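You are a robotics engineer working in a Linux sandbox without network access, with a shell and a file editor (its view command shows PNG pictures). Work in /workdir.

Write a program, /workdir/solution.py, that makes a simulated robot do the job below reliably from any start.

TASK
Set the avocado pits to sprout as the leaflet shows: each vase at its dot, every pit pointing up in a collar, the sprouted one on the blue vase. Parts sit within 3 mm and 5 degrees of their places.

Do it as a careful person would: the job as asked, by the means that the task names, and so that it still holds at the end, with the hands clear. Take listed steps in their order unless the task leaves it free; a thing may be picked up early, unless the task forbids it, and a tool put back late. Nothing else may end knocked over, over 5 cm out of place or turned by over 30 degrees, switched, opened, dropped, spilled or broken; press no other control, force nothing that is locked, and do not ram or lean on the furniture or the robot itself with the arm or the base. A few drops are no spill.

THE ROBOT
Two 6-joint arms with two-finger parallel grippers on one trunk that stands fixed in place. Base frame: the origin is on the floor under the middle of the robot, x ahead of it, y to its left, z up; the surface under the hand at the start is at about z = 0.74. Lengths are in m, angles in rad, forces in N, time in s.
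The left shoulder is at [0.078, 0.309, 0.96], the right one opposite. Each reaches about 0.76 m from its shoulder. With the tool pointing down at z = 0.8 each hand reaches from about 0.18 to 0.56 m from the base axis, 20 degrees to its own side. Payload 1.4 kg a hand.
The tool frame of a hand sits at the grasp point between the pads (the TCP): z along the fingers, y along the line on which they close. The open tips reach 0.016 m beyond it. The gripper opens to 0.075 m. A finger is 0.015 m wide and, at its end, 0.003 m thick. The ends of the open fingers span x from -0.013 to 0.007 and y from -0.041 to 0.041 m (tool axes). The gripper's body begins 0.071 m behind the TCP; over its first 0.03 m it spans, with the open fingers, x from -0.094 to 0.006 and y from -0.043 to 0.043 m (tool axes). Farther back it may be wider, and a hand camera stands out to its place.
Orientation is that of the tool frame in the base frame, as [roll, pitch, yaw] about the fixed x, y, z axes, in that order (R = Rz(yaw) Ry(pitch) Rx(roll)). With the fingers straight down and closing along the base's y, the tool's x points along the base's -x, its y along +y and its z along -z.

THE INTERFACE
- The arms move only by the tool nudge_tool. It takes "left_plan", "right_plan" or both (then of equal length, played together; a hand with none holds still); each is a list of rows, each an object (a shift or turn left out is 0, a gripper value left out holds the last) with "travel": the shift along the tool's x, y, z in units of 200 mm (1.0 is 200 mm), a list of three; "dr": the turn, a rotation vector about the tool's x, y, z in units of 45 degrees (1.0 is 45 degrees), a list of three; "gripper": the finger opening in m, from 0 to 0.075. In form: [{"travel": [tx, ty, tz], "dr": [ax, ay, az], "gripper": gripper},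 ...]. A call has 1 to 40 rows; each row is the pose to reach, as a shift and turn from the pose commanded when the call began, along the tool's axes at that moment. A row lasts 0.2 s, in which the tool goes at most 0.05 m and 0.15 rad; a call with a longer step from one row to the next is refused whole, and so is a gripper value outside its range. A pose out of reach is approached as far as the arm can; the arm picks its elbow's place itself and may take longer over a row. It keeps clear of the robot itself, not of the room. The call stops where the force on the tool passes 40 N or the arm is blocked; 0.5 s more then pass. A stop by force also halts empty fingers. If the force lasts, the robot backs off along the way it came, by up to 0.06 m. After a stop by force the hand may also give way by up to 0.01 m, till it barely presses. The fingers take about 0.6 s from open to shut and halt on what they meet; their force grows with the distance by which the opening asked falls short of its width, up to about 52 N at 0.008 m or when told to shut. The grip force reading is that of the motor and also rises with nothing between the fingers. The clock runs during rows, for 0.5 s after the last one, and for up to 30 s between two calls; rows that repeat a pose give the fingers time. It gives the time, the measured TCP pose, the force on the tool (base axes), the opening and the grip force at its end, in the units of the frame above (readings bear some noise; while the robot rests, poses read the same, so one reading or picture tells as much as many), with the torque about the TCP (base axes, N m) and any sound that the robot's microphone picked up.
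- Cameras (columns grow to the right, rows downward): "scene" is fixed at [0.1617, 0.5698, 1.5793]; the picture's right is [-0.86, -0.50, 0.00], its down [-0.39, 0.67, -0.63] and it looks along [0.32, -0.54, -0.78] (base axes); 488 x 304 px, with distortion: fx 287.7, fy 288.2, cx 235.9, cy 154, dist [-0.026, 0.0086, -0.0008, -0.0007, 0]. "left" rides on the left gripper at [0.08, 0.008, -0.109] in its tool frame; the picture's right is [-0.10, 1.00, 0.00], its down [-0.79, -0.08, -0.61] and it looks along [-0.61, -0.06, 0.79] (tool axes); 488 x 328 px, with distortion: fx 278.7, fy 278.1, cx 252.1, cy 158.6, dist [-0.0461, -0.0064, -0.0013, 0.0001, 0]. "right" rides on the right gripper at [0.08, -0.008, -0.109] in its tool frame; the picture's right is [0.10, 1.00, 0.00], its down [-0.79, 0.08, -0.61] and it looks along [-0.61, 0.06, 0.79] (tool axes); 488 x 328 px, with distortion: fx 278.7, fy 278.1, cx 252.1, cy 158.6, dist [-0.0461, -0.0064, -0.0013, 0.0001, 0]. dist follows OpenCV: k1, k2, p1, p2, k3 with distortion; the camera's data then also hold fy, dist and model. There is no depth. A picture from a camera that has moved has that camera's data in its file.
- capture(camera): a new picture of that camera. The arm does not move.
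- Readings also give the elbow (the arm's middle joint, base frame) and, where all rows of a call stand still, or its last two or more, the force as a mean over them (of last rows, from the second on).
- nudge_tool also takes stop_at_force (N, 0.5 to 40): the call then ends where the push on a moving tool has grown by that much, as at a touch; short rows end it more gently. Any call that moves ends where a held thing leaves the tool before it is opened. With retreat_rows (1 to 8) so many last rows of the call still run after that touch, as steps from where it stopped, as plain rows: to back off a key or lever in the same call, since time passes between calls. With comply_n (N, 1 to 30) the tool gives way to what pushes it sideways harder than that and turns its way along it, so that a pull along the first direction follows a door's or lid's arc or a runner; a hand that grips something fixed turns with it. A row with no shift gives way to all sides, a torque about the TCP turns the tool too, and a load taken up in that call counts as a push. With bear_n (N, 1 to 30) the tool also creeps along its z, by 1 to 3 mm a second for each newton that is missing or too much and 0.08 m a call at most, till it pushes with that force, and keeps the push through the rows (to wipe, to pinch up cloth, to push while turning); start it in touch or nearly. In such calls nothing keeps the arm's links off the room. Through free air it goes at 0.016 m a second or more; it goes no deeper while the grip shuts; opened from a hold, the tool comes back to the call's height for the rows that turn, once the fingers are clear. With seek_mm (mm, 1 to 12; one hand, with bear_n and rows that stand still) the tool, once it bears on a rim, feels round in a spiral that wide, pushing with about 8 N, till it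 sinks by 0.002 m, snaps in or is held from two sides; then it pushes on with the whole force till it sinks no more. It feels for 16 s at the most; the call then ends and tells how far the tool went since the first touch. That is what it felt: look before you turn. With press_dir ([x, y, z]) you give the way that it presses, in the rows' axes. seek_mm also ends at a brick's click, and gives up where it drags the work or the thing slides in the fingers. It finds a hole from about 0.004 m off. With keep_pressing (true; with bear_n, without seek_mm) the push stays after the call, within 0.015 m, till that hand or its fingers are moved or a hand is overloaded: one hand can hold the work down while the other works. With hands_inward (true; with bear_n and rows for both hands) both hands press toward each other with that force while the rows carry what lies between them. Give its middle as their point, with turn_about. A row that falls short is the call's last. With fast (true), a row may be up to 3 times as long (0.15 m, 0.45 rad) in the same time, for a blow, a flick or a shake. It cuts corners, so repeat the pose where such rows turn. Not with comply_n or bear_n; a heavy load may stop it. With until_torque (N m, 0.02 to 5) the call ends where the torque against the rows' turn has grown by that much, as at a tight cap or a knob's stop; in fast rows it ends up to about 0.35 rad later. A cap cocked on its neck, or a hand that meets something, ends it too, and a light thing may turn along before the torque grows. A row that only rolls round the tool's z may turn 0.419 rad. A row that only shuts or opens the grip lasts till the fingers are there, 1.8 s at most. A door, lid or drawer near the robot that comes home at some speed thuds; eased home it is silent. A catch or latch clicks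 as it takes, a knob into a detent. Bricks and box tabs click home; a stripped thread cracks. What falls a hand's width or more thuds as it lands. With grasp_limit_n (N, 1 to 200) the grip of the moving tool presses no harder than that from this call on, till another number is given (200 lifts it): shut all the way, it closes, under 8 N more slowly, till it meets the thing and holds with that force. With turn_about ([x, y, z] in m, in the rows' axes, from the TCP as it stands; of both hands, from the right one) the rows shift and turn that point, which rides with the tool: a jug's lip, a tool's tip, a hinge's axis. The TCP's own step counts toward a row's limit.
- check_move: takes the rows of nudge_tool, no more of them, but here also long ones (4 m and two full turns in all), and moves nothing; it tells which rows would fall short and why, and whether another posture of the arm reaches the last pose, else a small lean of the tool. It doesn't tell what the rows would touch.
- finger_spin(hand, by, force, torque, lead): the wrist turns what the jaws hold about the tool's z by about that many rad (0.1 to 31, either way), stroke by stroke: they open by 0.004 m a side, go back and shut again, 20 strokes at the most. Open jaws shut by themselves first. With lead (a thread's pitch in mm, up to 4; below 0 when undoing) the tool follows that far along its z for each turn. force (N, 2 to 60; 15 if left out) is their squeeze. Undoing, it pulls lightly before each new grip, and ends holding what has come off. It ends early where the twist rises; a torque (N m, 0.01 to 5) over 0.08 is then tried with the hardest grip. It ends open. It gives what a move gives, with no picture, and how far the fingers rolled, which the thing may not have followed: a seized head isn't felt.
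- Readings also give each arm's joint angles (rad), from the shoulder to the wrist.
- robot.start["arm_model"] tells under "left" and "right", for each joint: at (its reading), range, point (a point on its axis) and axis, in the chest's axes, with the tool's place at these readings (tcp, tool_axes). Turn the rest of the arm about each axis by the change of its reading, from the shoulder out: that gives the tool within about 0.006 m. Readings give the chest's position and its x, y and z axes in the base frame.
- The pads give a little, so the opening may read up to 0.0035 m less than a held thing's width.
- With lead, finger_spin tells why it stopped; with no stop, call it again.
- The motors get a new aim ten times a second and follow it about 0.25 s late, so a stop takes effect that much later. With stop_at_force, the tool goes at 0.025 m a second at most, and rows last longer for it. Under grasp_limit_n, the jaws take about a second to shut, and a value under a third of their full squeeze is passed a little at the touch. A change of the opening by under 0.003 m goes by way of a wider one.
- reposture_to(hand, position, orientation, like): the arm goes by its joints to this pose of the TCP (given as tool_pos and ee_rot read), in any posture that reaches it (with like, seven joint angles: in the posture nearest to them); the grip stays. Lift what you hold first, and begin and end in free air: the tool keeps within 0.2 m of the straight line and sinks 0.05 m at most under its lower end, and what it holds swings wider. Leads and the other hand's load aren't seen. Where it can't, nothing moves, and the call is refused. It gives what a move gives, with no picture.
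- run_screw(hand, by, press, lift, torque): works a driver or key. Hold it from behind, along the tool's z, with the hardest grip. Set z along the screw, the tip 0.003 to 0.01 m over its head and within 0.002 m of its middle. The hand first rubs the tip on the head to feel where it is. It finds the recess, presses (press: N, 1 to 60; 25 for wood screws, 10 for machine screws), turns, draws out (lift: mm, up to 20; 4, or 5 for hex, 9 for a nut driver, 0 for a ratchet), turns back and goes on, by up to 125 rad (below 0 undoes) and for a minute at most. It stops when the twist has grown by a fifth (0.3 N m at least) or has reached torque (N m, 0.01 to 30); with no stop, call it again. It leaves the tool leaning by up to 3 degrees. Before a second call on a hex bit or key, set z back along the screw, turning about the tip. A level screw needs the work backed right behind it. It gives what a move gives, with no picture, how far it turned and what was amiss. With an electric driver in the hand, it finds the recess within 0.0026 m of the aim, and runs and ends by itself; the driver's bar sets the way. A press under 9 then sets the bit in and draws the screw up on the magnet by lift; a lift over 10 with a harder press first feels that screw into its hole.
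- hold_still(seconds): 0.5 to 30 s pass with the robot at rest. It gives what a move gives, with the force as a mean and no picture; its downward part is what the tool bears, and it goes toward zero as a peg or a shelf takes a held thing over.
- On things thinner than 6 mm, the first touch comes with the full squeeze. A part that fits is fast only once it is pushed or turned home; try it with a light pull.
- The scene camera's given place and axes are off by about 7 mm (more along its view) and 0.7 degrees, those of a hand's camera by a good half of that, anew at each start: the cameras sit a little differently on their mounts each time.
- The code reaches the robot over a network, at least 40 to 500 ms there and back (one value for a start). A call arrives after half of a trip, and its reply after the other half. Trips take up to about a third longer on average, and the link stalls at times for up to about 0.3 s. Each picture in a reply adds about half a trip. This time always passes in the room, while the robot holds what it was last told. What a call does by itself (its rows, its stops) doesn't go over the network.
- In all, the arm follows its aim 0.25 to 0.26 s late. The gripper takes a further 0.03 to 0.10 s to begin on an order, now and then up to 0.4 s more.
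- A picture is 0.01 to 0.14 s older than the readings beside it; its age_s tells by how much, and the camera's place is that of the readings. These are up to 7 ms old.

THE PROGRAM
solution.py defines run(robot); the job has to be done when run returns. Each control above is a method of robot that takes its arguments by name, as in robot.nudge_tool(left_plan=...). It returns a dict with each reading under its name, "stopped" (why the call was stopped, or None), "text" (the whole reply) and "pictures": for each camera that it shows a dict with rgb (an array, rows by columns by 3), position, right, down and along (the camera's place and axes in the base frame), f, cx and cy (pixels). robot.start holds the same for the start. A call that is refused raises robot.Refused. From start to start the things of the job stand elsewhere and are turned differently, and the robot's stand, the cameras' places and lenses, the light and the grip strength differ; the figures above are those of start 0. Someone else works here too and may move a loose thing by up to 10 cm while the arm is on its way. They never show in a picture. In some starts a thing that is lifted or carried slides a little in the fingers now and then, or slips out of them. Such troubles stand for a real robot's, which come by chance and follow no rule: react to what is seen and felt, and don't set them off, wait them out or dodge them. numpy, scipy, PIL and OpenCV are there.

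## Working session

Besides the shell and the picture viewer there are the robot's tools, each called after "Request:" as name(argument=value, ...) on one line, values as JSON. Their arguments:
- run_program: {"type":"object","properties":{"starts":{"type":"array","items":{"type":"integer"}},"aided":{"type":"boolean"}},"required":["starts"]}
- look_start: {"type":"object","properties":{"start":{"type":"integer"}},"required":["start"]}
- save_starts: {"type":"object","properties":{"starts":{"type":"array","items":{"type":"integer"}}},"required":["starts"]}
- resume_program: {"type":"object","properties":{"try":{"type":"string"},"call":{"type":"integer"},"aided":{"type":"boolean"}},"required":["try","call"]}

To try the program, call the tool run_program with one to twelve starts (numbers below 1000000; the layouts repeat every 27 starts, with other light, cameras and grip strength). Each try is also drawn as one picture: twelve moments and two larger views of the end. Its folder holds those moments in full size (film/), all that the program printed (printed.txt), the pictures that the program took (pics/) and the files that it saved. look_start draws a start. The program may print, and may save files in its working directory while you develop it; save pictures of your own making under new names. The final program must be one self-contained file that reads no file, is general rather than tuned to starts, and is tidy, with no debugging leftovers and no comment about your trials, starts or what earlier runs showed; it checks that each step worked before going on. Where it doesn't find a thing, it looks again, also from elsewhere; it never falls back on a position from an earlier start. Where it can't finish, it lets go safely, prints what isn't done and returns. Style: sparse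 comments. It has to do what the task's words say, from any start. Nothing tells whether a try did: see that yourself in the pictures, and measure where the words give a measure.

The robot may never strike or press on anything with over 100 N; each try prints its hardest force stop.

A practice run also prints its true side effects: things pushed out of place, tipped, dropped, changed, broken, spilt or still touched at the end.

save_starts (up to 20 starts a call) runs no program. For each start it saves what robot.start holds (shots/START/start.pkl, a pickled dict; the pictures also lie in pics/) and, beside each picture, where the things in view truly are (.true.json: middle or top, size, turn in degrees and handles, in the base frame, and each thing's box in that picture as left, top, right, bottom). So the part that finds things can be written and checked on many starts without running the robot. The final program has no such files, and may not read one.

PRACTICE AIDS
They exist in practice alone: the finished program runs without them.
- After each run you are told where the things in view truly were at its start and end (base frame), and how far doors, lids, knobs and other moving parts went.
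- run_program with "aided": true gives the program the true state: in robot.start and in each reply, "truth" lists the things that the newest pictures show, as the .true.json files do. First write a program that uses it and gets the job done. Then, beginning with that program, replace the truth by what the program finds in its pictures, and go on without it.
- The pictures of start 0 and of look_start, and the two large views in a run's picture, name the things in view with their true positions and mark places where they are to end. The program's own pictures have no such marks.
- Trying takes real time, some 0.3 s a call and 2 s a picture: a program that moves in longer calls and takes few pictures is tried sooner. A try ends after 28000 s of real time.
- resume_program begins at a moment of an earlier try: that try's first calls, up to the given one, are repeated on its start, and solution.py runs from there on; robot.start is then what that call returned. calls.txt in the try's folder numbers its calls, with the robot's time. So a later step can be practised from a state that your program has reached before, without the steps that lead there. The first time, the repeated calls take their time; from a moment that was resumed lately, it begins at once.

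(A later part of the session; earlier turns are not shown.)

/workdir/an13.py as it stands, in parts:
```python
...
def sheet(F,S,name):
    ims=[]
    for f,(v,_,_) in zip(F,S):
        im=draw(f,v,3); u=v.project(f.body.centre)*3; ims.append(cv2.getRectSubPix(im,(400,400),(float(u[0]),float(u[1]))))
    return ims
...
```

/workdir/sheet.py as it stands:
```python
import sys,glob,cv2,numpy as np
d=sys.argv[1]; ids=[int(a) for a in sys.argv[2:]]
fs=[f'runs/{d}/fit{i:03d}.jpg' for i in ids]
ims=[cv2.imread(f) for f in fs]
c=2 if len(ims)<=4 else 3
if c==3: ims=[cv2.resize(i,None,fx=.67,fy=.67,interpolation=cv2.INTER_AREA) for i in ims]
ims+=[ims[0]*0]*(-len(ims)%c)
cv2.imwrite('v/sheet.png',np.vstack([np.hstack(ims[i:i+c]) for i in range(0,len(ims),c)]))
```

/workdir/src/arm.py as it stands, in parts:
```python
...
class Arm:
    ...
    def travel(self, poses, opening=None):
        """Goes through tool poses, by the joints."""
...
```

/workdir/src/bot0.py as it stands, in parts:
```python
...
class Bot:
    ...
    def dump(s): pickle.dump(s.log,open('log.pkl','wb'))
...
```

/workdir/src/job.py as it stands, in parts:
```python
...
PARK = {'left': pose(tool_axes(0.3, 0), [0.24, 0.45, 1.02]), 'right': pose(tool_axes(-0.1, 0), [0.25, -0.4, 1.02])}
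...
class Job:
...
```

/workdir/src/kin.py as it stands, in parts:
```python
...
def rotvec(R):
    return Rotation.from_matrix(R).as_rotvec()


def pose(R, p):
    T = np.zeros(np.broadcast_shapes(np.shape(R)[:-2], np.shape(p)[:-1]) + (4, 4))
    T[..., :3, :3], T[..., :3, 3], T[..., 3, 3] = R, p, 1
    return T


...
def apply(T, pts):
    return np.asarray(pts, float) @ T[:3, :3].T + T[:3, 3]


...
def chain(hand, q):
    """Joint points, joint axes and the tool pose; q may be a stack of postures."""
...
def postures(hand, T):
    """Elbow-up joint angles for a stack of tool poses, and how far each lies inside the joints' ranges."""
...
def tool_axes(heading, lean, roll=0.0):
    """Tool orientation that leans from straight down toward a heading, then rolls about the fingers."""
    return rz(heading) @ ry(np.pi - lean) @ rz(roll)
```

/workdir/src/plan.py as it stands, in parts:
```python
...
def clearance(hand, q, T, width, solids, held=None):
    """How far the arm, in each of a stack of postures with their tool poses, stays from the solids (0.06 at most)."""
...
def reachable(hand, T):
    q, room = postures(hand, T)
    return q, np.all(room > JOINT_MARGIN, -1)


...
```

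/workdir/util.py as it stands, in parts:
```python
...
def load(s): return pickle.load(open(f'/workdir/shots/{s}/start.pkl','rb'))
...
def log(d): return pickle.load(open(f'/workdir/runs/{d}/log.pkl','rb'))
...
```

```bash
cd /workdir; cat runs/010_start1/printed.txt | cut -c1-200 | head -120; ls runs/010_start1 | wc -l
```

```text
calibration [0.92 0.9  0.83 0.93 0.94 0.87 0.92 0.83 0.86 0.89 0.93 0.88]
   ? orange [0.55 0.34 0.75] (0.8, 0.59, 1, False)
   ? green [0.39 0.27 0.75] (0.75, 0.76, 1, False)
   ? blue [0.64 0.34 0.75] (0.71, 0.66, 3, False)
   ? collar [0.46 0.03 0.75] (0.81, 0.41, 0, False)
   ? collar [ 0.34 -0.07  0.74] (0.83, 0.37, 4, False)
   ? collar [0.39 0.17 0.75] (0.85, 0.31, 1, False)
   ? pit [ 0.43 -0.15  0.75] (0.87, 0.84, 1, False)
   ? pit [ 0.59 -0.16  0.75] (0.73, 0.76, 1, False)
   ? pit [ 0.51 -0.22  0.75] (0.85, 0.83, 2, False)
   ? pit [0.68 0.55 0.74] (0.1, 0.0, 0, False)
   leaf 0.0
   leaf 0.0
   leaf 0.9475657343864441
dots [0.33 0.65 0.44]
orange 0 left 1.6049131288643002 54.99999999999999
    track orange [(144, 0.64, 0.65, np.float64(5.3)), (155, 0.62, 0.65, np.float64(0.2))] [-0.03 -0.37  0.69]
    track orange [(153, 0.68, 0.68, np.float64(1.6)), (151, 0.7, 0.67, np.float64(0.0))] [ 0.86 -0.7  -0.67]
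    at [ 0.17 -0.05  0.08] [-0.8 -0.1  0. ]
    shut 0.0465 [ 0.65 -0.92 -0.46]
    in hand [(135, 0.68, array([-0.07,  0.68,  0.1 , -0.05, -0.09,  0.02])), (119, 0.8, array([-0.11,  1.88,  0.18,  0.11, -0.14, -0.03]))]
    in hand [(119, 0.73, array([-0.  ,  0.06,  0.  , -0.02, -0.02,  0.09])), (121, 0.74, array([-0.01,  0.32,  0.02,  0.22, -0.  , -0.06]))]
    block 147 0.9554186472180725 [-0.1  -0.09 -0.08  0.62 -1.09 -0.34]
  err [-0.98 -0.85 20.11] [-0.3  0.8 -2.3]
    in hand [(120, 0.83, array([ 0.02,  0.01, -0.02,  0.08,  0.01, -0.09])), (120, 0.82, array([ 0.02,  0.1 , -0.03,  0.27,  0.03, -0.22]))]
    block 141 0.8992240735920526 [-0.11 -0.16  0.03  1.1  -1.02 -0.15]
  err [-0.14  0.02 18.44] [ 0.2 -0.2 -1. ]
    STOP stopped in row 6 (left hand): the force on the tool changed by as much as was asked; the commanded pose now lies on the row's line, as far along as the tool got [ 0.  -0.3  0.1] 0.0464
  stop [-0.55 -0.31 10.23] [ 0.  -0.3  0.1]
    in hand [(119, 0.57, array([ 0.01,  0.03, -0.  , -0.13,  0.02,  0.08])), (112, 0.36, array([ 0.01, -1.15,  0.02, -3.78, -0.16,  2.24]))]
    block 136 0.8766815715166767 [-0.12 -0.16  0.04  0.86 -1.37 -0.61]
  rel [-0.25  0.04 10.77] true [([0.54, 0.156, 0.809], 2)]
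    track orange [(120, 0.69, 0.81, np.float64(2.8))] [  0.53   0.4  -11.4 ]
  true [([0.541, 0.155, 0.799], 0)] [545.19 149.75 798.38]
green 0 right 0.04590828754052168 50.00000000000001
    track green [(132, 0.82, 0.88, np.float64(2.0)), (134, 0.77, 0.9, np.float64(0.0))] [0.66 0.9  0.22]
    track green [(153, 0.74, 0.81, np.float64(3.9)), (160, 0.66, 0.76, np.float64(0.0))] [-2.71 -0.68  0.73]
    at [0.91 0.53 1.02] [-0.6  0.2  0.3]
    shut 0.0464 [-3.2   0.56  0.62]
    in hand [(131, 0.71, array([ 0.03,  0.42, -0.03,  0.14, -0.08, -0.03])), (122, 0.77, array([-0.01,  1.61,  0.02,  0.09, -0.07,  0.03]))]
    in hand [(128, 0.72, array([-0.02,  0.34,  0.02, -0.28, -0.01,  0.19])), (116, 0.77, array([-0.02,  2.28,  0.02, -0.36,  0.06,  0.13]))]
    block 64 0.8956330004562858 [-0.05 -0.12 -0.03 -1.25 -0.31 -0.11]
  err [ 0.01  0.76 21.9 ] [-1.4 -0.6 -0.5]
    in hand [(123, 0.71, array([-0.04,  0.3 ,  0.04, -0.01,  0.01,  0.  ])), (117, 0.71, array([-0.03,  1.83,  0.04,  0.06,  0.07, -0.17]))]
    block 75 0.8273394311683687 [ 0.01 -0.14 -0.09 -1.   -0.53  0.94]
  err [ 0.33 -0.27 18.85] [ 0.8  0.5 -1.7]
    STOP stopped in row 2 (right hand): the force on the tool changed by as much as was asked; the commanded pose now lies on the row's line, as far along as the tool got [ 1.2 -0.4 -0.9] 0.0464
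  stop [-1.27 -1.35 16.09] [ 1.2 -0.4 -0.9]
    in hand [(120, 0.76, array([-0.02,  0.37,  0.02, -0.21,  0.06,  0.07])), (115, 0.77, array([-0.01,  1.51,  0.01, -0.24,  0.11,  0.06]))]
    block 79 0.8075624351378745 [-0.04 -0.13 -0.04 -0.83 -0.59  0.55]
  rel [-1.86 -1.62 16.57] true [([0.537, 0.059, 0.825], 0)]
    track green [(110, 0.57, 0.83, np.float64(16.5))] [-1.03 -0.79 -7.69]
  true [([0.547, 0.068, 0.814], 20)] [541.25  55.27 809.64]
blue 0 left 0.014876549093159233 35.00000000000002
    track blue [(140, 0.79, 0.77, np.float64(0.2)), (140, 0.8, 0.77, np.float64(0.1))] [ 3.67 -1.37  0.37]
    track blue [(230, 0.49, 0.8, np.float64(0.1)), (230, 0.49, 0.8, np.float64(0.0))] [ 0.62 -0.09 -0.16]
    at [-0.3   0.04  0.45] [-0.6  0.7 -0.8]
    shut 0.0462 [ 0.83 -0.03  0.08]
    in hand [(213, 0.5, array([-0.01, -0.5 ,  0.01, -0.22, -0.15, -0.98])), (212, 0.5, array([ 0.01, -2.51, -0.01, -3.16,  0.02,  0.74]))]
    in hand [(213, 0.54, array([ 0.21, -0.08, -0.15,  0.43, -0.29, -0.38])), (215, 0.61, array([ 0.18,  0.15, -0.13,  1.58, -0.21, -1.23]))]
    block 18 0.8102455102655896 [-0.05 -0.01  0.04  1.91 -1.57  0.87]
  err [ 0.11  0.39 21.18] [-1.7  1.6 -1.4]
    in hand [(215, 0.6, array([ 0.08, -0.05, -0.05, -0.09, -0.09,  0.04])), (214, 0.6, array([ 0.08, -0.06, -0.05, -0.26, -0.1 ,  0.18]))]
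    block 24 0.7809941960324508 [-0.09 -0.04 -0.05  0.83 -1.28  1.79]
  err [ 0.26  0.11 19.08] [-1.4  1.6 -1.7]
    STOP stopped in row 1 (left hand): the force on the tool changed by as much as was asked; the commanded pose now lies on the row's line, as far along as the tool got [ 3.3 -1.6 -0.6] 0.0462
  stop [-0.51  0.14 17.66] [ 3.3 -1.6 -0.6]
    in hand [(214, 0.59, array([ 0.04, -0.03, -0.03, -0.05, -0.05,  0.04])), (214, 0.58, array([ 0.04,  0.02, -0.03, -0.1 , -0.06,  0.1 ]))]
    block 27 0.6774680327190473 [-0.15  0.01  0.04  1.56 -1.8   2.01]
  rel [-1.37  0.67 17.34] true [([0.538, -0.034, 0.835], 1)]
    track blue [(126, 0.22, 0.52, np.float64(2.1))] [-0.47 -0.86 -2.46]
  true [([0.538, -0.034, 0.819], 0)] [541.09 -40.47 820.63]
orange 1 left 0.0022229568343639892 40.000000000000014
    track collar [(160, 0.79, 0.18, np.float64(0.4)), (160, 0.79, 0.18, np.float64(0.2))] [ 1.16 -0.47  0.14]
    track collar [(232, 0.7, 0.05, np.float64(0.5)), (232, 0.71, 0.05, np.float64(0.2))] [ 0.33 -0.41 -0.22]
    at [-0.21 -0.29 -0.22] [0.6 0.4 0.9]
    shut 0.0534 [-0.07  0.11  0.02]
    in hand [(200, 0.58, array([ 0.03,  0.92, -0.02,  0.84,  0.03,  0.41])), (200, 0.57, array([ 0.03,  1.06, -0.02,  0.92,  0.04,  0.37]))]
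    in hand [(201, 0.52, array([-0.03,  0.01,  0.03,  0.09, -0.01, -0.05])), (200, 0.52, array([-0.03,  0.03,  0.02,  0.17,  0.  , -0.14]))]
    under 120 0.71 [-0.07 -0.27  0.01  0.42 -0.76 -0.04]
  err [ 0.05 -0.16 13.69] [ 2.6 -0.4 -0.8]
    in hand [(199, 0.54, array([ 0.01, -0.05, -0.01, -0.15, -0.12,  0.18])), (199, 0.54, array([ 0.01, -0.06, -0.01, -0.23, -0.13,  0.29]))]
    under 117 0.7 [-0.04 -0.01 -0.    2.   -0.78  1.16]
  err [-0.33 -0.6   2.8 ] [ 1.9 -1.1 -0.7]
    STOP stopped in row 5 (left hand): the force on the tool changed by as much as was asked; the commanded pose now lies on the row's line, as far along as the tool got [-2.7  0.6  0.3] 0.0529
  stop [-0.26 -0.57  0.32] [-2.7  0.6  0.3]
    in hand [(198, 0.37, array([-0.01,  1.16,  0.01, -0.34,  0.14, -0.09])), (199, 0.38, array([-0.  ,  1.45,  0.  , -0.29,  0.09,  0.05]))]
    under 95 0.6 [ 0.4   0.03  0.    2.44 -0.81  0.19]
  rel [-0.72 -0.07  1.58] true [([0.543, 0.154, 0.837], 0)]
    track collar [(148, 0.77, 0.5, np.float64(0.2))] [-2.79  0.61 -0.12]
  true [([0.542, 0.154, 0.837], 0)] [545.69 149.15 837.33]
green 1 right 0.0023807129444690417 40.000000000000014
    track collar [(149, 0.88, 0.37, np.float64(0.4)), (148, 0.88, 0.37, np.float64(0.1))] [ 0.12  0.09 -0.58]
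    track collar [(210, 0.74, 0.14, np.float64(0.4)), (210, 0.75, 0.14, np.float64(0.2))] [-0.59  0.67  0.25]
    at [0.36 0.87 0.45] [-0.8  0.  -0.8]
    shut 0.0524 [ 0.68  0.27 -0.01]
    in hand [(183, 0.61, array([-0.13, -0.18,  0.12, -0.04, -0.04, -0.4 ])), (186, 0.62, array([-0.17, -0.11,  0.14,  0.26, -0.09, -0.83]))]
    in hand [(183, 0.53, array([ 0.06,  0.04, -0.05,  0.04, -0.08, -0.01])), (183, 0.53, array([ 0.06,  0.04, -0.05,  0.07, -0.08, -0.06]))]
    under 111 0.25 [-0.08  0.02 -0.    1.01  3.7   1.15]
  err [ 1.32  1.12 15.29] [1.5 0.6 3.5]
    in hand [(185, 0.57, array([ 0.03,  0.15, -0.03,  0.24, -0.07, -0.25])), (188, 0.55, array([ 0.02,  0.18, -0.01,  0.42, -0.09, -0.53]))]
    under 105 0.15 [-0.04  0.    0.   -0.63  1.49 -0.02]
  err [5.27 3.78 9.59] [-1.4 -0.5 16.9]
    STOP stopped in row 5 (right hand): the force on the tool changed by as much as was asked; the commanded pose now lies on the row's line, as far along as the tool got [-3.4 -2.6  1.5] 0.0524
  stop [11.17  8.48 14.98] [-3.4 -2.6  1.5]
    in hand [(181, 0.54, array([-0.02,  3.24,  0.02, -0.75,  0.11, -0.93])), (181, 0.59, array([-0.02,  3.79,  0.03,  0.1 , -0.08, -1.97]))]
    under 117 0.17 [-0.06 -0.12 -0.   -1.47  1.36  0.32]
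  rel [12.75  9.32 15.9 ] true [([0.55, 0.07, 0.874], 0)]
    track collar [(150, 0.24, 0.2, np.float64(5.3))] [-0.37 -0.49 -3.75]
  true [([0.559, 0.081, 0.858], 20)] [548.95  63.48 867.91]
blue 1 right 0.143213467224673 35.00000000000002
    track collar [(134, 0.9, 0.27, np.float64(3.9)), (139, 0.6, 0.31, np.float64(0.1))] [0.53 1.1  0.48]
    track collar [(151, 0.84, 0.24, np.float64(4.3)), (154, 0.46, 0.32, np.float64(0.1))] [-0.46  0.77 -0.34]
    at [-30.43  -4.97  50.  ] [-0.9 -0.6  0.2]
    shut 0.0 [ 0.34  0.36 -0.52]
Traceback (most recent call last):
60
```

```bash
cd /workdir; tail -12 runs/010_start1/calls.txt; ls runs/010_start1/fit*.jpg | tail -3; python sheet.py 010_start1 15 18 33 37 39 52
```

```text
170 287.9 s capture
171 289.7 s nudge_tool
172 289.8 s capture
173 290.8 s nudge_tool
174 291.7 s nudge_tool
175 292.5 s nudge_tool
176 293.4 s nudge_tool
177 299.0 s nudge_tool
178 300.9 s nudge_tool
179 302.4 s nudge_tool
180 304.6 s nudge_tool
181 304.8 s capture
runs/010_start1/fit049.jpg
runs/010_start1/fit050.jpg
runs/010_start1/fit051.jpg[ WARN:0@0.028] global loadsave.cpp:275 findDecoder imread_('runs/010_start1/fit052.jpg'): can't open/read file: check file path/integrity
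Traceback (most recent call last):
  File "/workdir/sheet.py", line 6, in <module>
    if c==3: ims=[cv2.resize(i,None,fx=.67,fy=.67,interpolation=cv2.INTER_AREA) for i in ims]
                  ~~~~~~~~~~^^^^^^^^^^^^^^^^^^^^^^^^^^^^^^^^^^^^^^^^^^^^^^^^^^^
cv2.error: OpenCV(4.12.0) /io/opencv/modules/imgproc/src/resize.cpp:4208: error: (-215:Assertion failed) !ssize.empty() in function 'resize'
```

View /workdir/v/sheet.png

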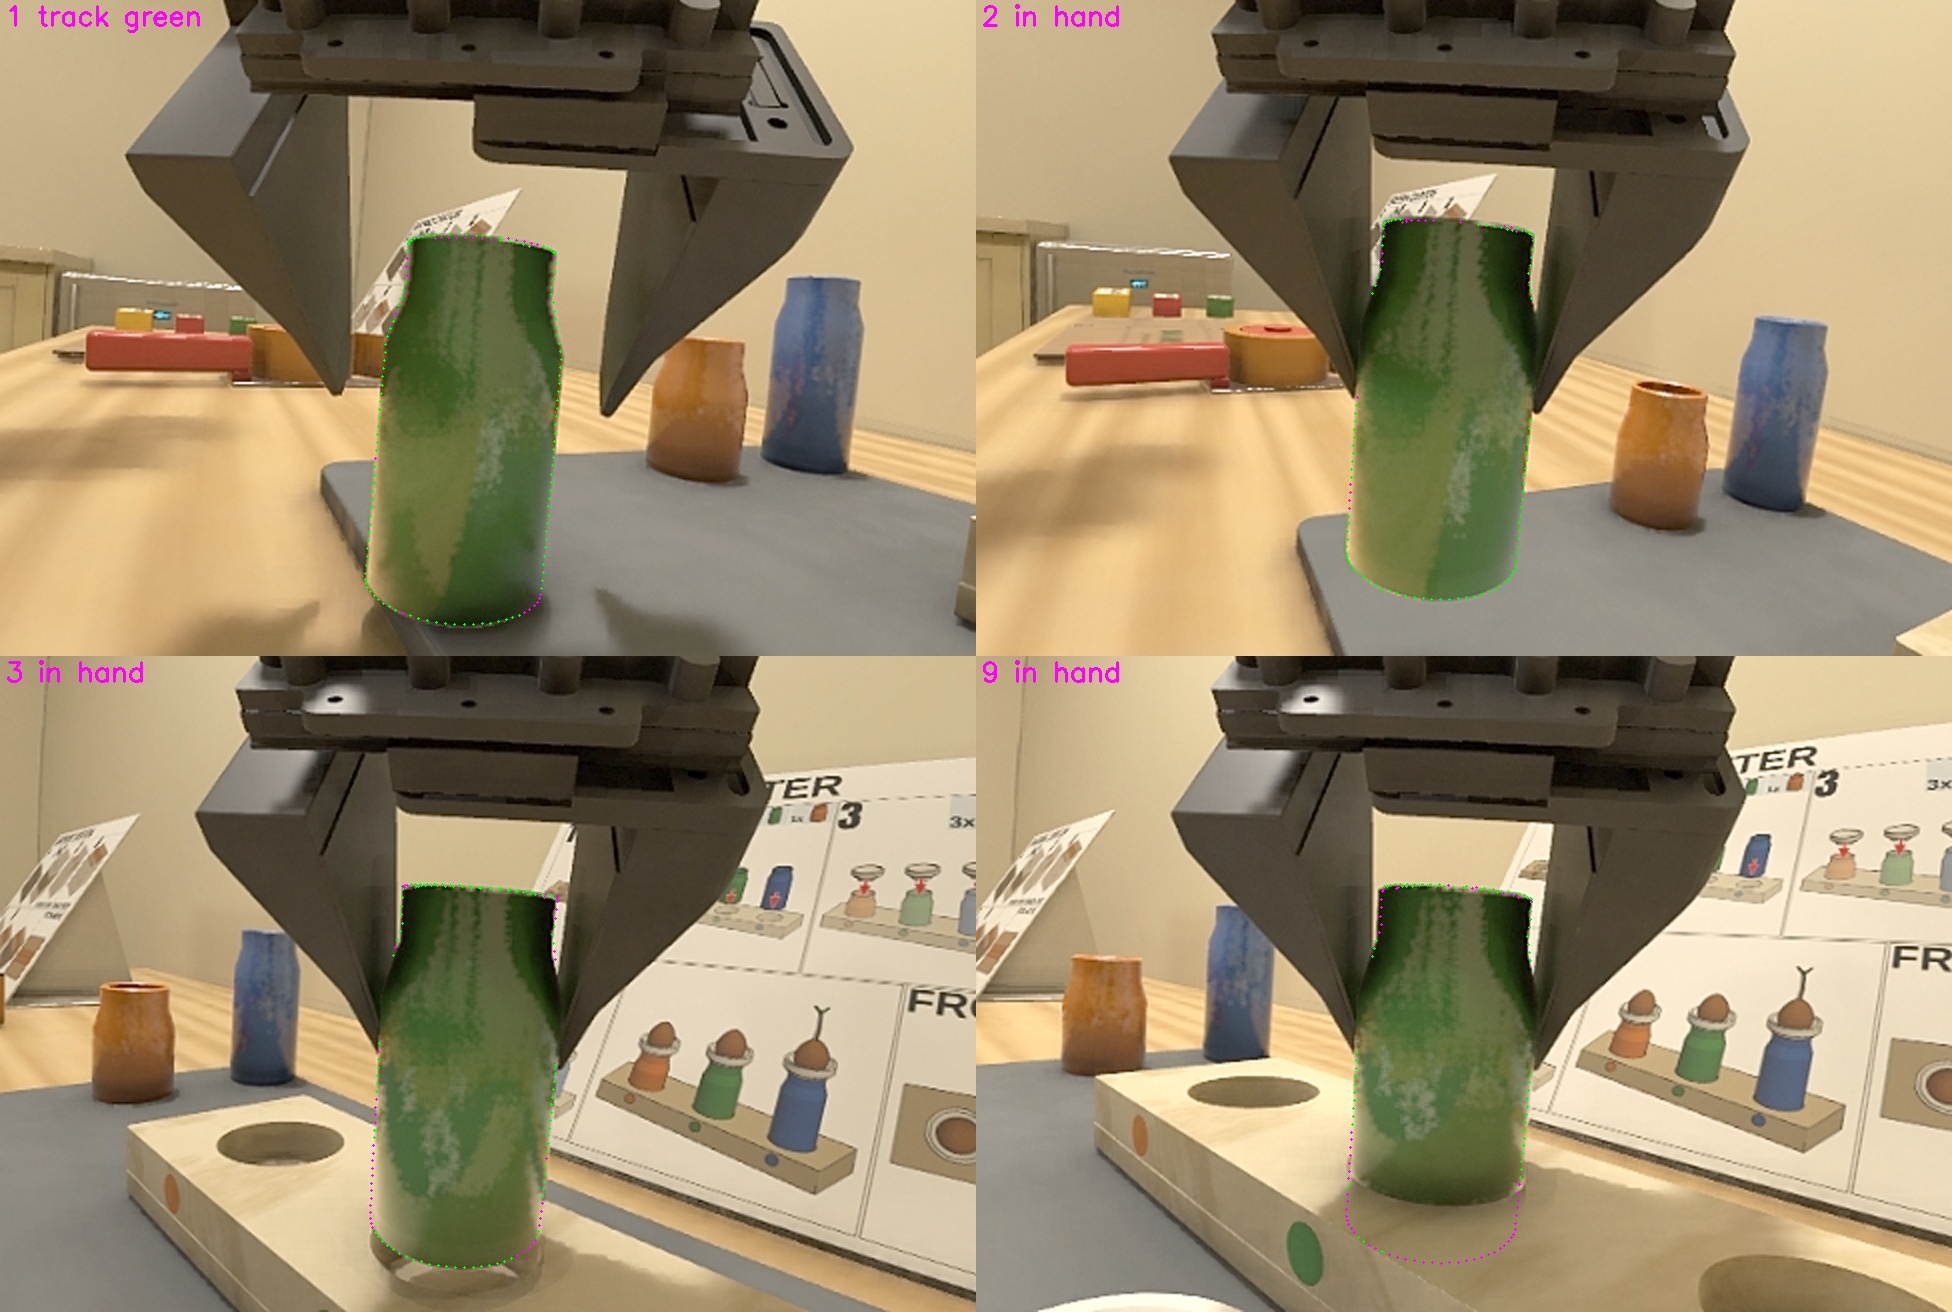

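```bash
cd /workdir; python sheet.py 010_start1 15 18 33 37 50 51; python - <<'E'
from util import *
from job import *
L=log('010_start1')
for i in (50,51):
    e=L[i]; T=e['C']@inv(e['mount']); print(e['tag'],T[:3,3],postures('right',T))
E
```

```text
track collar [ 0.3  -0.06  0.83] (array([0.92, 0.23, 2.23, 0.32, 0.46, 0.83]), array([1.58, 1.73, 0.82, 1.22, 1.08, 1.23]))
track collar [ 0.31 -0.06  0.82] (array([0.91, 0.29, 2.25, 0.21, 0.48, 0.81]), array([1.59, 1.76, 0.8 , 1.33, 1.06, 1.25]))
```

View /workdir/v/sheet.png

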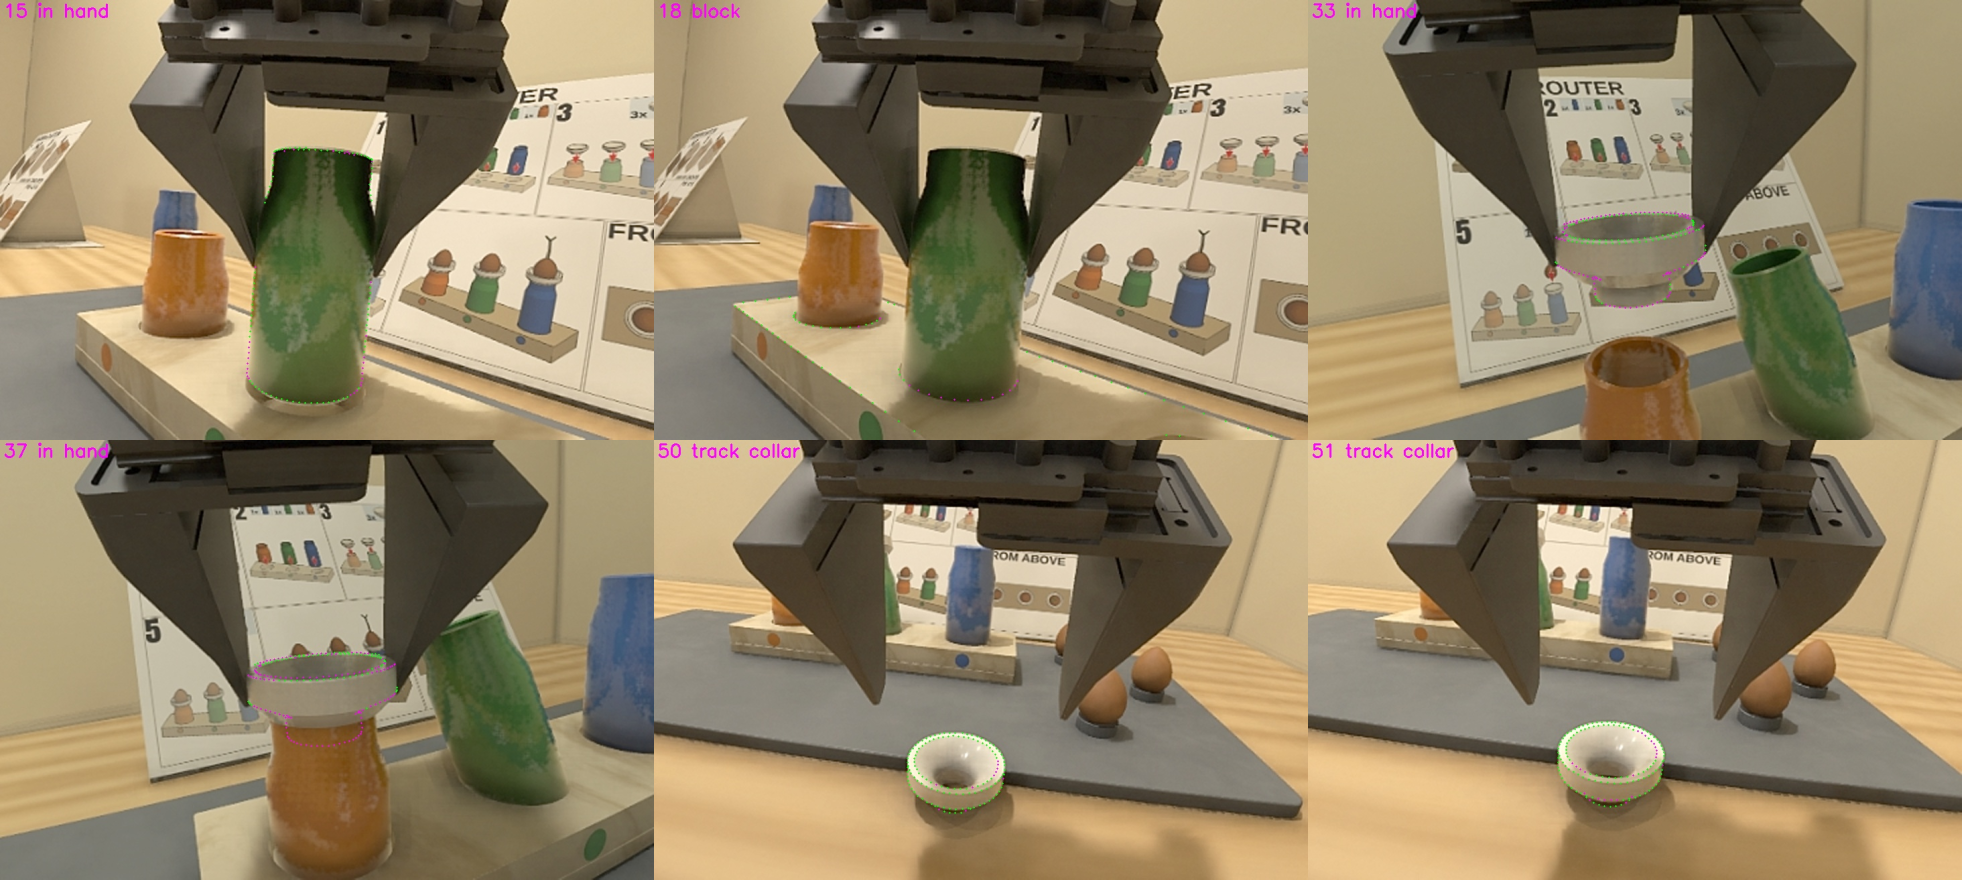

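```bash
cd /workdir; cp solution.py exp1.py; cat > solution.py <<'E'
import sys
sys.path.insert(0,'/workdir/src')
from dev import *
def run(robot):
    print(robot.start.keys())
    r=robot.hold_still(seconds=.5); print(r['text'])
    rows=[{'travel':[0.04*k/8,0,0.35*k/8]} for k in range(1,9)]
    print(robot.check_move(right_plan=rows)['text'])
    r=robot.nudge_tool(right_plan=rows); print(r['text'],r['stopped'])
E
```

```text
(no output)
```

Request:
resume_program(try="010_start1", call=170)

```text
start 1: the program ran to its end; ended at 291 s after 3 calls; force stops 0; side effects: none; picture: runs/011_start1/film.png
truly, at the start (base frame, m): stone vase block middle [0.539, 0.061, 0.767], turned -91.0 degrees; orange sprouting vase middle [0.549, 0.345, 0.787], turned -116.0 degrees; white pit collar middle [0.383, 0.157, 0.765], turned -3.0 degrees; plain avocado pit middle [0.426, -0.148, 0.781], turned -91.0 degrees; green sprouting vase middle [0.378, 0.271, 0.797], turned -34.0 degrees; white pit collar middle [0.446, 0.038, 0.765], turned -120.0 degrees; plain avocado pit middle [0.505, -0.214, 0.781], turned -91.0 degrees; blue sprouting vase middle [0.636, 0.34, 0.807], turned 8.0 degrees; white pit collar middle [0.34, -0.048, 0.754], turned 128.0 degrees; sprouted avocado pit middle [0.587, -0.15, 0.801], turned -91.0 degrees; short slate board middle [0.509, 0.061, 0.751], turned -91.0 degrees
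truly, at the end (base frame, m): stone vase block middle [0.539, 0.061, 0.767], turned -91.0 degrees; orange sprouting vase middle [0.542, 0.155, 0.799], turned -107.0 degrees; white pit collar middle [0.559, 0.081, 0.858], turned -20.0 degrees; plain avocado pit middle [0.426, -0.148, 0.781], turned -91.0 degrees; green sprouting vase middle [0.547, 0.068, 0.814], turned -56.0 degrees; white pit collar middle [0.542, 0.154, 0.837], turned -110.0 degrees; plain avocado pit middle [0.505, -0.214, 0.781], turned -91.0 degrees; blue sprouting vase middle [0.538, -0.034, 0.819], turned -30.0 degrees; white pit collar middle [0.34, -0.048, 0.754], turned 128.0 degrees; sprouted avocado pit middle [0.587, -0.15, 0.801], turned -91.0 degrees; short slate board middle [0.509, 0.061, 0.751], turned -91.0 degrees
dict_keys(['stopped', 'text', 'clock', 'left_tool_pos', 'left_ee_rot', 'left_contact_force', 'left_ft_torque', 'left_width', 'left_grasp_force', 'left_joint angles', 'left_elbow', 'right_tool_pos', 'right_ee_rot', 'right_contact_force', 'right_ft_torque', 'right_width', 'right_grasp_force', 'right_joint angles', 'right_elbow', 'chest position', 'chest axes', 'taken', 'pictures', 'arm_model'])
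clock: 289.1
left_tool_pos: [0.2361, 0.4531, 1.0182]
left_ee_rot: [3.126, -0.029, -2.855]
left_contact_force: [0.1, 0.6, -0.7]
left_mean force: [-0.12, -0.25, 0.05]
left_ft_torque: [-0.01, -0.01, 0.0]
left_width: 0.068
left_grasp_force: 0.1
left_joint angles: [-0.634, 0.037, 0.0, 1.642, 1.485, 1.597, -0.347]
left_elbow: [0.0801, 0.3166, 1.226]
right_tool_pos: [0.296, -0.0514, 0.8344]
right_ee_rot: [3.121, 0.559, 3.089]
right_contact_force: [0.7, 0.6, -0.1]
right_mean force: [0.64, 0.78, -0.39]
right_ft_torque: [0.03, -0.01, -0.02]
right_width: 0.0749
right_grasp_force: 0.1
right_joint angles: [0.929, 0.229, 0.0, 2.213, 0.346, 2.014, 0.894]
right_elbow: [0.108, -0.2353, 1.2186]
chest position: [-0.0, 0.0, 0.9599]
chest axes: [[1.0, 0.0, 0.0], [0.0, 1.0, 0.0], [0.0, 0.0, 1.0]]
right hand would fall short: row 3, 4, 5, 6, 7, 8 (row 3: the arm would meet the robot's body; short by 0.003 m and 0.0 rad; another posture of the arm reaches the last pose)
clock: 290.6
left_tool_pos: [0.2361, 0.4531, 1.0182]
left_ee_rot: [3.126, -0.029, -2.855]
left_contact_force: [0.2, 0.5, -0.2]
left_ft_torque: [0.0, 0.0, 0.01]
left_width: 0.068
left_grasp_force: 0.1
left_joint angles: [-0.634, 0.037, 0.0, 1.642, 1.485, 1.597, -0.347]
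left_elbow: [0.0801, 0.3166, 1.226]
right_tool_pos: [0.3066, -0.0528, 0.8138]
right_ee_rot: [3.121, 0.564, 3.086]
right_contact_force: [-2.0, -1.0, 0.4]
right_ft_torque: [-0.01, 0.02, -0.03]
right_width: 0.0749
right_grasp_force: 0.0
right_joint angles: [0.902, 0.297, 0.0, 2.231, 0.248, 2.009, 0.869]
right_elbow: [0.122, -0.2229, 1.2111]
right hand out of reach, approached as far as the arm can: row 3 (row 3: the arm would meet the robot's body; short by 0.003 m and 0.0 rad)
right joints allow a turn about the tool's z of: [1.047, -3.142]
chest position: [-0.0, 0.0, 0.9599]
chest axes: [[1.0, 0.0, 0.0], [0.0, 1.0, 0.0], [0.0, 0.0, 1.0]] None
```

```bash
cd /workdir
cat > solution.py <<'E'
import sys,re
sys.path.insert(0,'/workdir/src')
from dev import *
def run(robot):
    job=Job(robot); out=[]
    for h,a in job.arms.items(): a.travel([PARK[h]])
    for hand in HANDS:
        a=job.arms[hand]; a.travel([pose(tool_axes(-.4*SIDE[hand],.4),[.42,.1*SIDE[hand],.95])])
        n=0
        while n<170:
            R=tool_axes(RNG.uniform(-1.6,1.6),RNG.uniform(-.3,1.3)); p=[.5,RNG.uniform(-.25,.3)*SIDE[hand],RNG.uniform(.76,1.1)]
            T=pose(R,p-np.arange(0,.4,.008)[:,None]*[1,0,0]); q,ok=reachable(hand,T); k=np.flatnonzero(ok)
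            if len(k)<12: continue
            k=k[-36:]
            if np.any(np.diff(k)>1): continue
            T=T[k]; rows=[]
            for M in T:
                D=inv(a.aim)@M; rows.append({'travel':(D[:3,3]/.2).tolist(),'dr':(rotvec(D[:3,:3])/(np.pi/4)).tolist()})
            try: t=robot.check_move(**{hand+'_plan':rows})['text']
            except robot.Refused as e: t='refused '+str(e)
            out.append((hand,T,t)); n+=1
        a.travel([PARK[hand]])
    pickle.dump(out,open('body.pkl','wb'))
E
```

```text
(no output)
```

Request:
run_program(starts=[1], aided=true)

```text
start 1: the program ran to its end; ended at 80 s after 346 calls; force stops 0; side effects: none; picture: runs/012_start1/film.png
truly, at the start (base frame, m): stone vase block middle [0.539, 0.061, 0.767], turned -91.0 degrees; orange sprouting vase middle [0.549, 0.345, 0.787], turned -116.0 degrees; white pit collar middle [0.383, 0.157, 0.765], turned -3.0 degrees; plain avocado pit middle [0.426, -0.148, 0.781], turned -91.0 degrees; green sprouting vase middle [0.378, 0.271, 0.797], turned -34.0 degrees; white pit collar middle [0.446, 0.038, 0.765], turned -120.0 degrees; plain avocado pit middle [0.505, -0.214, 0.781], turned -91.0 degrees; blue sprouting vase middle [0.636, 0.34, 0.807], turned 8.0 degrees; white pit collar middle [0.34, -0.048, 0.754], turned 128.0 degrees; sprouted avocado pit middle [0.587, -0.15, 0.801], turned -91.0 degrees; short slate board middle [0.509, 0.061, 0.751], turned -91.0 degrees
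truly, at the end (base frame, m): stone vase block middle [0.539, 0.061, 0.767], turned -91.0 degrees; orange sprouting vase middle [0.549, 0.345, 0.787], turned -116.0 degrees; white pit collar middle [0.383, 0.157, 0.765], turned -3.0 degrees; plain avocado pit middle [0.426, -0.148, 0.781], turned -91.0 degrees; green sprouting vase middle [0.378, 0.271, 0.797], turned -34.0 degrees; white pit collar middle [0.446, 0.038, 0.765], turned -120.0 degrees; plain avocado pit middle [0.505, -0.214, 0.781], turned -91.0 degrees; blue sprouting vase middle [0.636, 0.34, 0.807], turned 8.0 degrees; white pit collar middle [0.34, -0.048, 0.754], turned 128.0 degrees; sprouted avocado pit middle [0.587, -0.15, 0.801], turned -91.0 degrees
```

```bash
cd /workdir; cat > an20.py <<'E'
from util import *
from job import *
import re,collections
D=pickle.load(open('runs/012_start1/body.pkl','rb'))
print(collections.Counter(re.sub(r'[\d., ]+',' ',t)[:110] for _,_,t in D).most_common(12))
pts=[]
for hand,T,t in D:
    m=re.search(r'\(row (\d+): the arm would meet the robot',t)
    if m and int(m[1])>1:
        M=T[int(m[1])-1]; q=postures(hand,M)[0]; J=chain(hand,q)[0]
        pts.append(np.r_[SIDE[hand],M[:3,3],apply(M,[.085,0,-.118]),J[4],J[3]])
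P=np.array(pts); print(len(P)); print(P[np.argsort(P[:,5])][::3])
E
python an20.py
```

```text
[('every row is in reach', 182), ("right hand would fall short: row (row : the arm would meet the robot's body; short by m and rad; no clear post", 78), ("left hand would fall short: row (row : the arm would meet the robot's body; short by m and rad; no clear postu", 75), ('right hand would fall short: row (row : the arm would meet the other arm; short by m and rad; no clear posture', 3), ('left hand would fall short: row (row : the arm would meet the other arm; short by m and rad; no clear posture ', 2)]
153
[[-1.    0.21 -0.29  0.84  0.12 -0.33  0.95  0.23 -0.29  1.01  0.22 -0.29  1.09]
 [-1.    0.19 -0.29  0.8   0.13 -0.3   0.93  0.26 -0.27  0.95  0.27 -0.27  1.03]
 [-1.    0.15 -0.3   0.95  0.08 -0.28  1.07  0.21 -0.31  1.11  0.21 -0.31  1.18]
 [-1.    0.2  -0.18  0.79  0.12 -0.22  0.9   0.23 -0.16  0.95  0.23 -0.16  1.03]
 [-1.    0.22 -0.12  0.78  0.19 -0.2   0.9   0.23 -0.08  0.95  0.23 -0.08  1.02]
 [-1.    0.26 -0.1   0.76  0.17 -0.19  0.83  0.24 -0.12  0.93  0.22 -0.14  1.  ]
 [-1.    0.2  -0.05  0.85  0.14 -0.16  0.93  0.18 -0.07  1.02  0.17 -0.1   1.09]
 [ 1.    0.28 -0.24  0.8   0.17 -0.15  0.81  0.2  -0.17  0.94  0.19 -0.12  0.99]
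 [ 1.    0.32 -0.09  0.85  0.18 -0.14  0.83  0.2  -0.13  0.97  0.2  -0.13  1.04]
 [-1.    0.28 -0.06  0.77  0.17 -0.12  0.84  0.26 -0.08  0.94  0.24 -0.1   1.01]
 [ 1.    0.18 -0.06  0.86  0.05 -0.12  0.91  0.12 -0.09  1.02  0.12 -0.1   1.1 ]
 [-1.    0.19 -0.13  0.76  0.11 -0.1   0.88  0.23 -0.15  0.93  0.23 -0.15  1.  ]
 [ 1.    0.12 -0.19  1.02  0.01 -0.09  0.98  0.01 -0.09  1.12  0.02 -0.03  1.16]
 [ 1.    0.28 -0.17  0.76  0.17 -0.09  0.81  0.23 -0.13  0.93  0.21 -0.1   0.99]
 [ 1.    0.3  -0.2   0.76  0.22 -0.08  0.73  0.22 -0.08  0.86  0.19 -0.02  0.89]
 [-1.    0.23  0.06  0.82  0.17 -0.07  0.85  0.19 -0.02  0.97  0.17 -0.07  1.02]
 [-1.    0.18 -0.13  0.87  0.09 -0.07  0.96  0.17 -0.13  1.04  0.17 -0.13  1.11]
 [-1.    0.31 -0.11  0.85  0.18 -0.06  0.81  0.17 -0.06  0.94  0.17 -0.06  1.02]
 [ 1.    0.17 -0.03  0.79  0.11 -0.05  0.91  0.24 -0.02  0.94  0.24 -0.02  1.02]
 [ 1.    0.2  -0.13  0.86  0.13 -0.04  0.95  0.19 -0.13  1.03  0.19 -0.11  1.1 ]
 [-1.    0.22  0.07  0.77  0.2  -0.03  0.87  0.22  0.08  0.94  0.22  0.07  1.01]
 [-1.    0.28 -0.04  0.77  0.17 -0.03  0.86  0.28 -0.04  0.94  0.27 -0.05  1.02]
 [ 1.    0.22  0.07  0.8   0.13 -0.02  0.88  0.2   0.06  0.97  0.21  0.05  1.05]
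 [ 1.    0.12 -0.02  0.96 -0.01 -0.01  1.04  0.09 -0.02  1.13  0.09 -0.01  1.2 ]
 [-1.    0.12 -0.01  0.88 -0.   -0.01  0.95  0.09 -0.01  1.05  0.09 -0.01  1.13]
 [-1.    0.2   0.04  0.76  0.12  0.    0.88  0.23  0.06  0.93  0.23  0.06  1.  ]
 [ 1.    0.11 -0.07  0.92  0.    0.03  0.9   0.02  0.02  1.04  0.02  0.07  1.09]
 [ 1.    0.13 -0.01  1.06 -0.01  0.03  1.04  0.01  0.03  1.18  0.01  0.05  1.25]
 [ 1.    0.17  0.08  0.87  0.07  0.05  0.97  0.18  0.08  1.05  0.18  0.08  1.12]
 [-1.    0.17  0.02  0.87  0.06  0.06  0.95  0.16  0.02  1.04  0.16  0.02  1.12]
 [ 1.    0.29  0.08  0.77  0.18  0.07  0.85  0.29  0.08  0.94  0.28  0.09  1.01]
 [-1.    0.26  0.18  0.77  0.15  0.08  0.77  0.17  0.1   0.9   0.15  0.05  0.95]
 [ 1.    0.3   0.11  0.76  0.18  0.09  0.84  0.28  0.11  0.93  0.26  0.12  1.01]
 [ 1.    0.12  0.15  0.9   0.09  0.1   1.03  0.16  0.22  1.04  0.15  0.22  1.12]
 [ 1.    0.21  0.04  0.82  0.19  0.1   0.95  0.24 -0.02  0.97  0.24 -0.04  1.05]
 [-1.    0.32  0.11  0.81  0.17  0.11  0.8   0.2   0.11  0.94  0.19  0.08  1.  ]
 [-1.    0.18  0.13  0.78  0.08  0.11  0.88  0.2   0.13  0.95  0.19  0.13  1.02]
 [ 1.    0.21  0.07  0.82  0.2   0.12  0.96  0.23 -0.02  0.97  0.24 -0.03  1.04]
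 [-1.    0.19  0.12  0.79  0.07  0.13  0.88  0.18  0.12  0.96  0.18  0.12  1.04]
 [ 1.    0.28  0.08  0.77  0.17  0.14  0.84  0.26  0.09  0.94  0.24  0.11  1.01]
 [-1.    0.2   0.24  0.84  0.11  0.14  0.9   0.17  0.21  1.    0.17  0.17  1.07]
 [-1.    0.17  0.11  0.87  0.05  0.16  0.93  0.13  0.13  1.04  0.13  0.13  1.11]
 [ 1.    0.19  0.11  0.85  0.11  0.16  0.96  0.21  0.09  1.02  0.21  0.09  1.09]
 [ 1.    0.19  0.12  0.83  0.12  0.17  0.94  0.22  0.1   0.99  0.22  0.1   1.07]
 [ 1.    0.12  0.18  0.92 -0.    0.18  1.    0.1   0.18  1.09  0.1   0.19  1.16]
 [ 1.    0.19  0.29  0.9   0.09  0.2   0.95  0.14  0.25  1.06  0.13  0.26  1.14]
 [ 1.    0.16  0.13  1.04  0.11  0.26  1.    0.11  0.26  1.14  0.06  0.3   1.17]
 [ 1.    0.19  0.26  0.84  0.14  0.28  0.98  0.27  0.22  0.99  0.29  0.21  1.06]
 [ 1.    0.14  0.28  0.94  0.09  0.3   1.07  0.21  0.25  1.09  0.23  0.24  1.16]
 [ 1.    0.14  0.23  0.88  0.14  0.32  0.99  0.14  0.2   1.05  0.14  0.2   1.12]
 [ 1.    0.16  0.28  0.92  0.06  0.35  1.    0.14  0.29  1.09  0.12  0.29  1.16]]
```

```bash
cd /workdir; export OMP_NUM_THREADS=1 OPENBLAS_NUM_THREADS=1; cat > an21.py <<'E'
from util import *
from job import *
import re
from scipy.optimize import least_squares
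D=pickle.load(open('runs/012_start1/body.pkl','rb'))
B=[];F=[]
for hand,T,t in D:
    m=re.search(r'\(row (\d+): the arm would meet the robot',t)
    if m and int(m[1])>1: B.append((hand,T[int(m[1])-1]))
    elif t.startswith('every'): F.append((hand,T[-1]))
def pts(hand,M):
    q=postures(hand,M)[0]; J=chain(hand,q)[0]
    return np.vstack([apply(M,[[.08,.008*SIDE[hand],-.115],[0,0,0],[-.044,0,-.09],[-.044,0,-.166]]),J[3]])
PB=np.array([pts(*b) for b in B]); PF=np.array([pts(*b) for b in F])
def box(P,a,b,c):
    d=np.stack([P[...,0]-a,np.abs(P[...,1])-b,P[...,2]-c],-1); return np.linalg.norm(np.maximum(d,0),axis=-1)+np.minimum(d.max(-1),0)
def cyl(P,r,c):
    d=np.stack([np.hypot(P[...,0]-.06,np.abs(P[...,1])-.3)-r,P[...,2]-c],-1); return np.linalg.norm(np.maximum(d,0),axis=-1)+np.minimum(d.max(-1),0)
def parts(P,x):
    return np.stack([box(P,*x[:3]),box(P,*x[3:6]),cyl(P,*x[6:8])],-1)-np.r_[x[8],.03,x[9:12]][:,None]
def f(x): return np.r_[parts(PB,x).min((1,2))+.003,np.minimum(parts(PF,x).min((1,2)),0),(x-x0)*.01]
best=None
for k in range(30):
    x0=np.array([.1,.2,.85,.08,.38,.88,.06,.95,.06,.06,.05,.05])+RNG.normal(0,.02,12)
    r=least_squares(f,x0,loss='soft_l1',f_scale=.004)
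    if best is None or r.cost<best.cost: best=r
np.set_printoptions(precision=3)
x=best.x; print(x,best.cost); res=parts(PB,x); print(np.sort(res.min((1,2)))[[0,3,10,30,70,110,130,140,145,150,152]]); print(np.sort(parts(PF,x).min((1,2)))[:8])
import collections; print(collections.Counter(divmod(int(r.argmin()),3) for r in res))
for r,p in zip(res,PB):
    if r.min()>.012: print(r.min(),p[:,:].ravel())
E
python an21.py
```

```text
[ 0.162  0.255  0.855 -0.03   0.393  1.159  0.054  1.004  0.021  0.075  0.047  0.051] 0.002598533758863373
[-0.027 -0.022 -0.02  -0.008 -0.003  0.002  0.005  0.009  0.011  0.012  0.012]
[-0.017 -0.014 -0.012 -0.008 -0.006 -0.005 -0.005 -0.004]
Counter({(0, 0): 41, (1, 0): 36, (2, 0): 31, (0, 2): 13, (2, 2): 13, (3, 1): 8, (0, 1): 5, (1, 2): 3, (4, 1): 2, (4, 0): 1})
0.012021110060541101 [0.138 0.109 0.932 0.204 0.188 0.837 0.218 0.208 0.934 0.208 0.194 1.008 0.208 0.194 1.082]
0.012021110060541101 [ 0.17   0.064  0.931  0.204 -0.041  0.843  0.21  -0.056  0.942  0.202 -0.036  1.014  0.194 -0.017  1.086]
0.012021110060541101 [0.122 0.141 0.896 0.204 0.238 0.836 0.199 0.233 0.936 0.173 0.206 1.002 0.166 0.174 1.068]
0.012021110060541101 [ 0.146 -0.027  0.914  0.204  0.084  0.851  0.202  0.08   0.951  0.183  0.05   1.018  0.172  0.017  1.084]
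0.012021400535596048 [ 0.21  -0.31   0.984  0.204 -0.255  0.855  0.207 -0.194  0.934  0.207 -0.178  1.009  0.215 -0.172  1.082]
```

```bash
cd /workdir; export OMP_NUM_THREADS=1 OPENBLAS_NUM_THREADS=1; cat >> an21.py <<'E'
print('---')
for a,b,c in [(.17,.27,.86),(.18,.28,.87),(.19,.28,.87),(.2,.3,.87),(.2,.3,.88)]:
    S=[Box(pose(np.eye(3),[0,0,c/2]),[2*a,2*b,c]),Box(pose(np.eye(3),[-.1,0,.6]),[.22,.8,1.2])]+[Box(pose(np.eye(3),[.06,.3*s,.5]),[.15,.15,1.02]) for s in(1,-1)]
    def cl(h,M):
        import plan; z=plan.TABLE_Z; plan.TABLE_Z=0; r=clearance(h,postures(h,M[None])[0],M[None],.075,S).min(); plan.TABLE_Z=z; return r
    v=np.array([cl(*b_) for b_ in B]); print(a,b,c,np.sort(v)[[0,10,40,76,120,140,148,150,152]],(v>0).sum())
for (h,M),x,p in zip(B,v,PB):
    if x>0: print(h,x,p[[0,1,3]].ravel())
E
python an21.py | sed -n '/---/,$p'
```

```text
---
0.17 0.27 0.86 [-0.084 -0.041 -0.023 -0.015 -0.01  -0.006 -0.003 -0.002 -0.001] 0
0.18 0.28 0.87 [-0.084 -0.043 -0.028 -0.024 -0.019 -0.016 -0.011 -0.009 -0.004] 0
0.19 0.28 0.87 [-0.084 -0.045 -0.036 -0.031 -0.024 -0.017 -0.012 -0.009 -0.004] 0
0.2 0.3 0.87 [-0.084 -0.051 -0.043 -0.036 -0.028 -0.017 -0.012 -0.009 -0.004] 0
0.2 0.3 0.88 [-0.084 -0.051 -0.045 -0.039 -0.03  -0.022 -0.012 -0.009 -0.004] 0
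```

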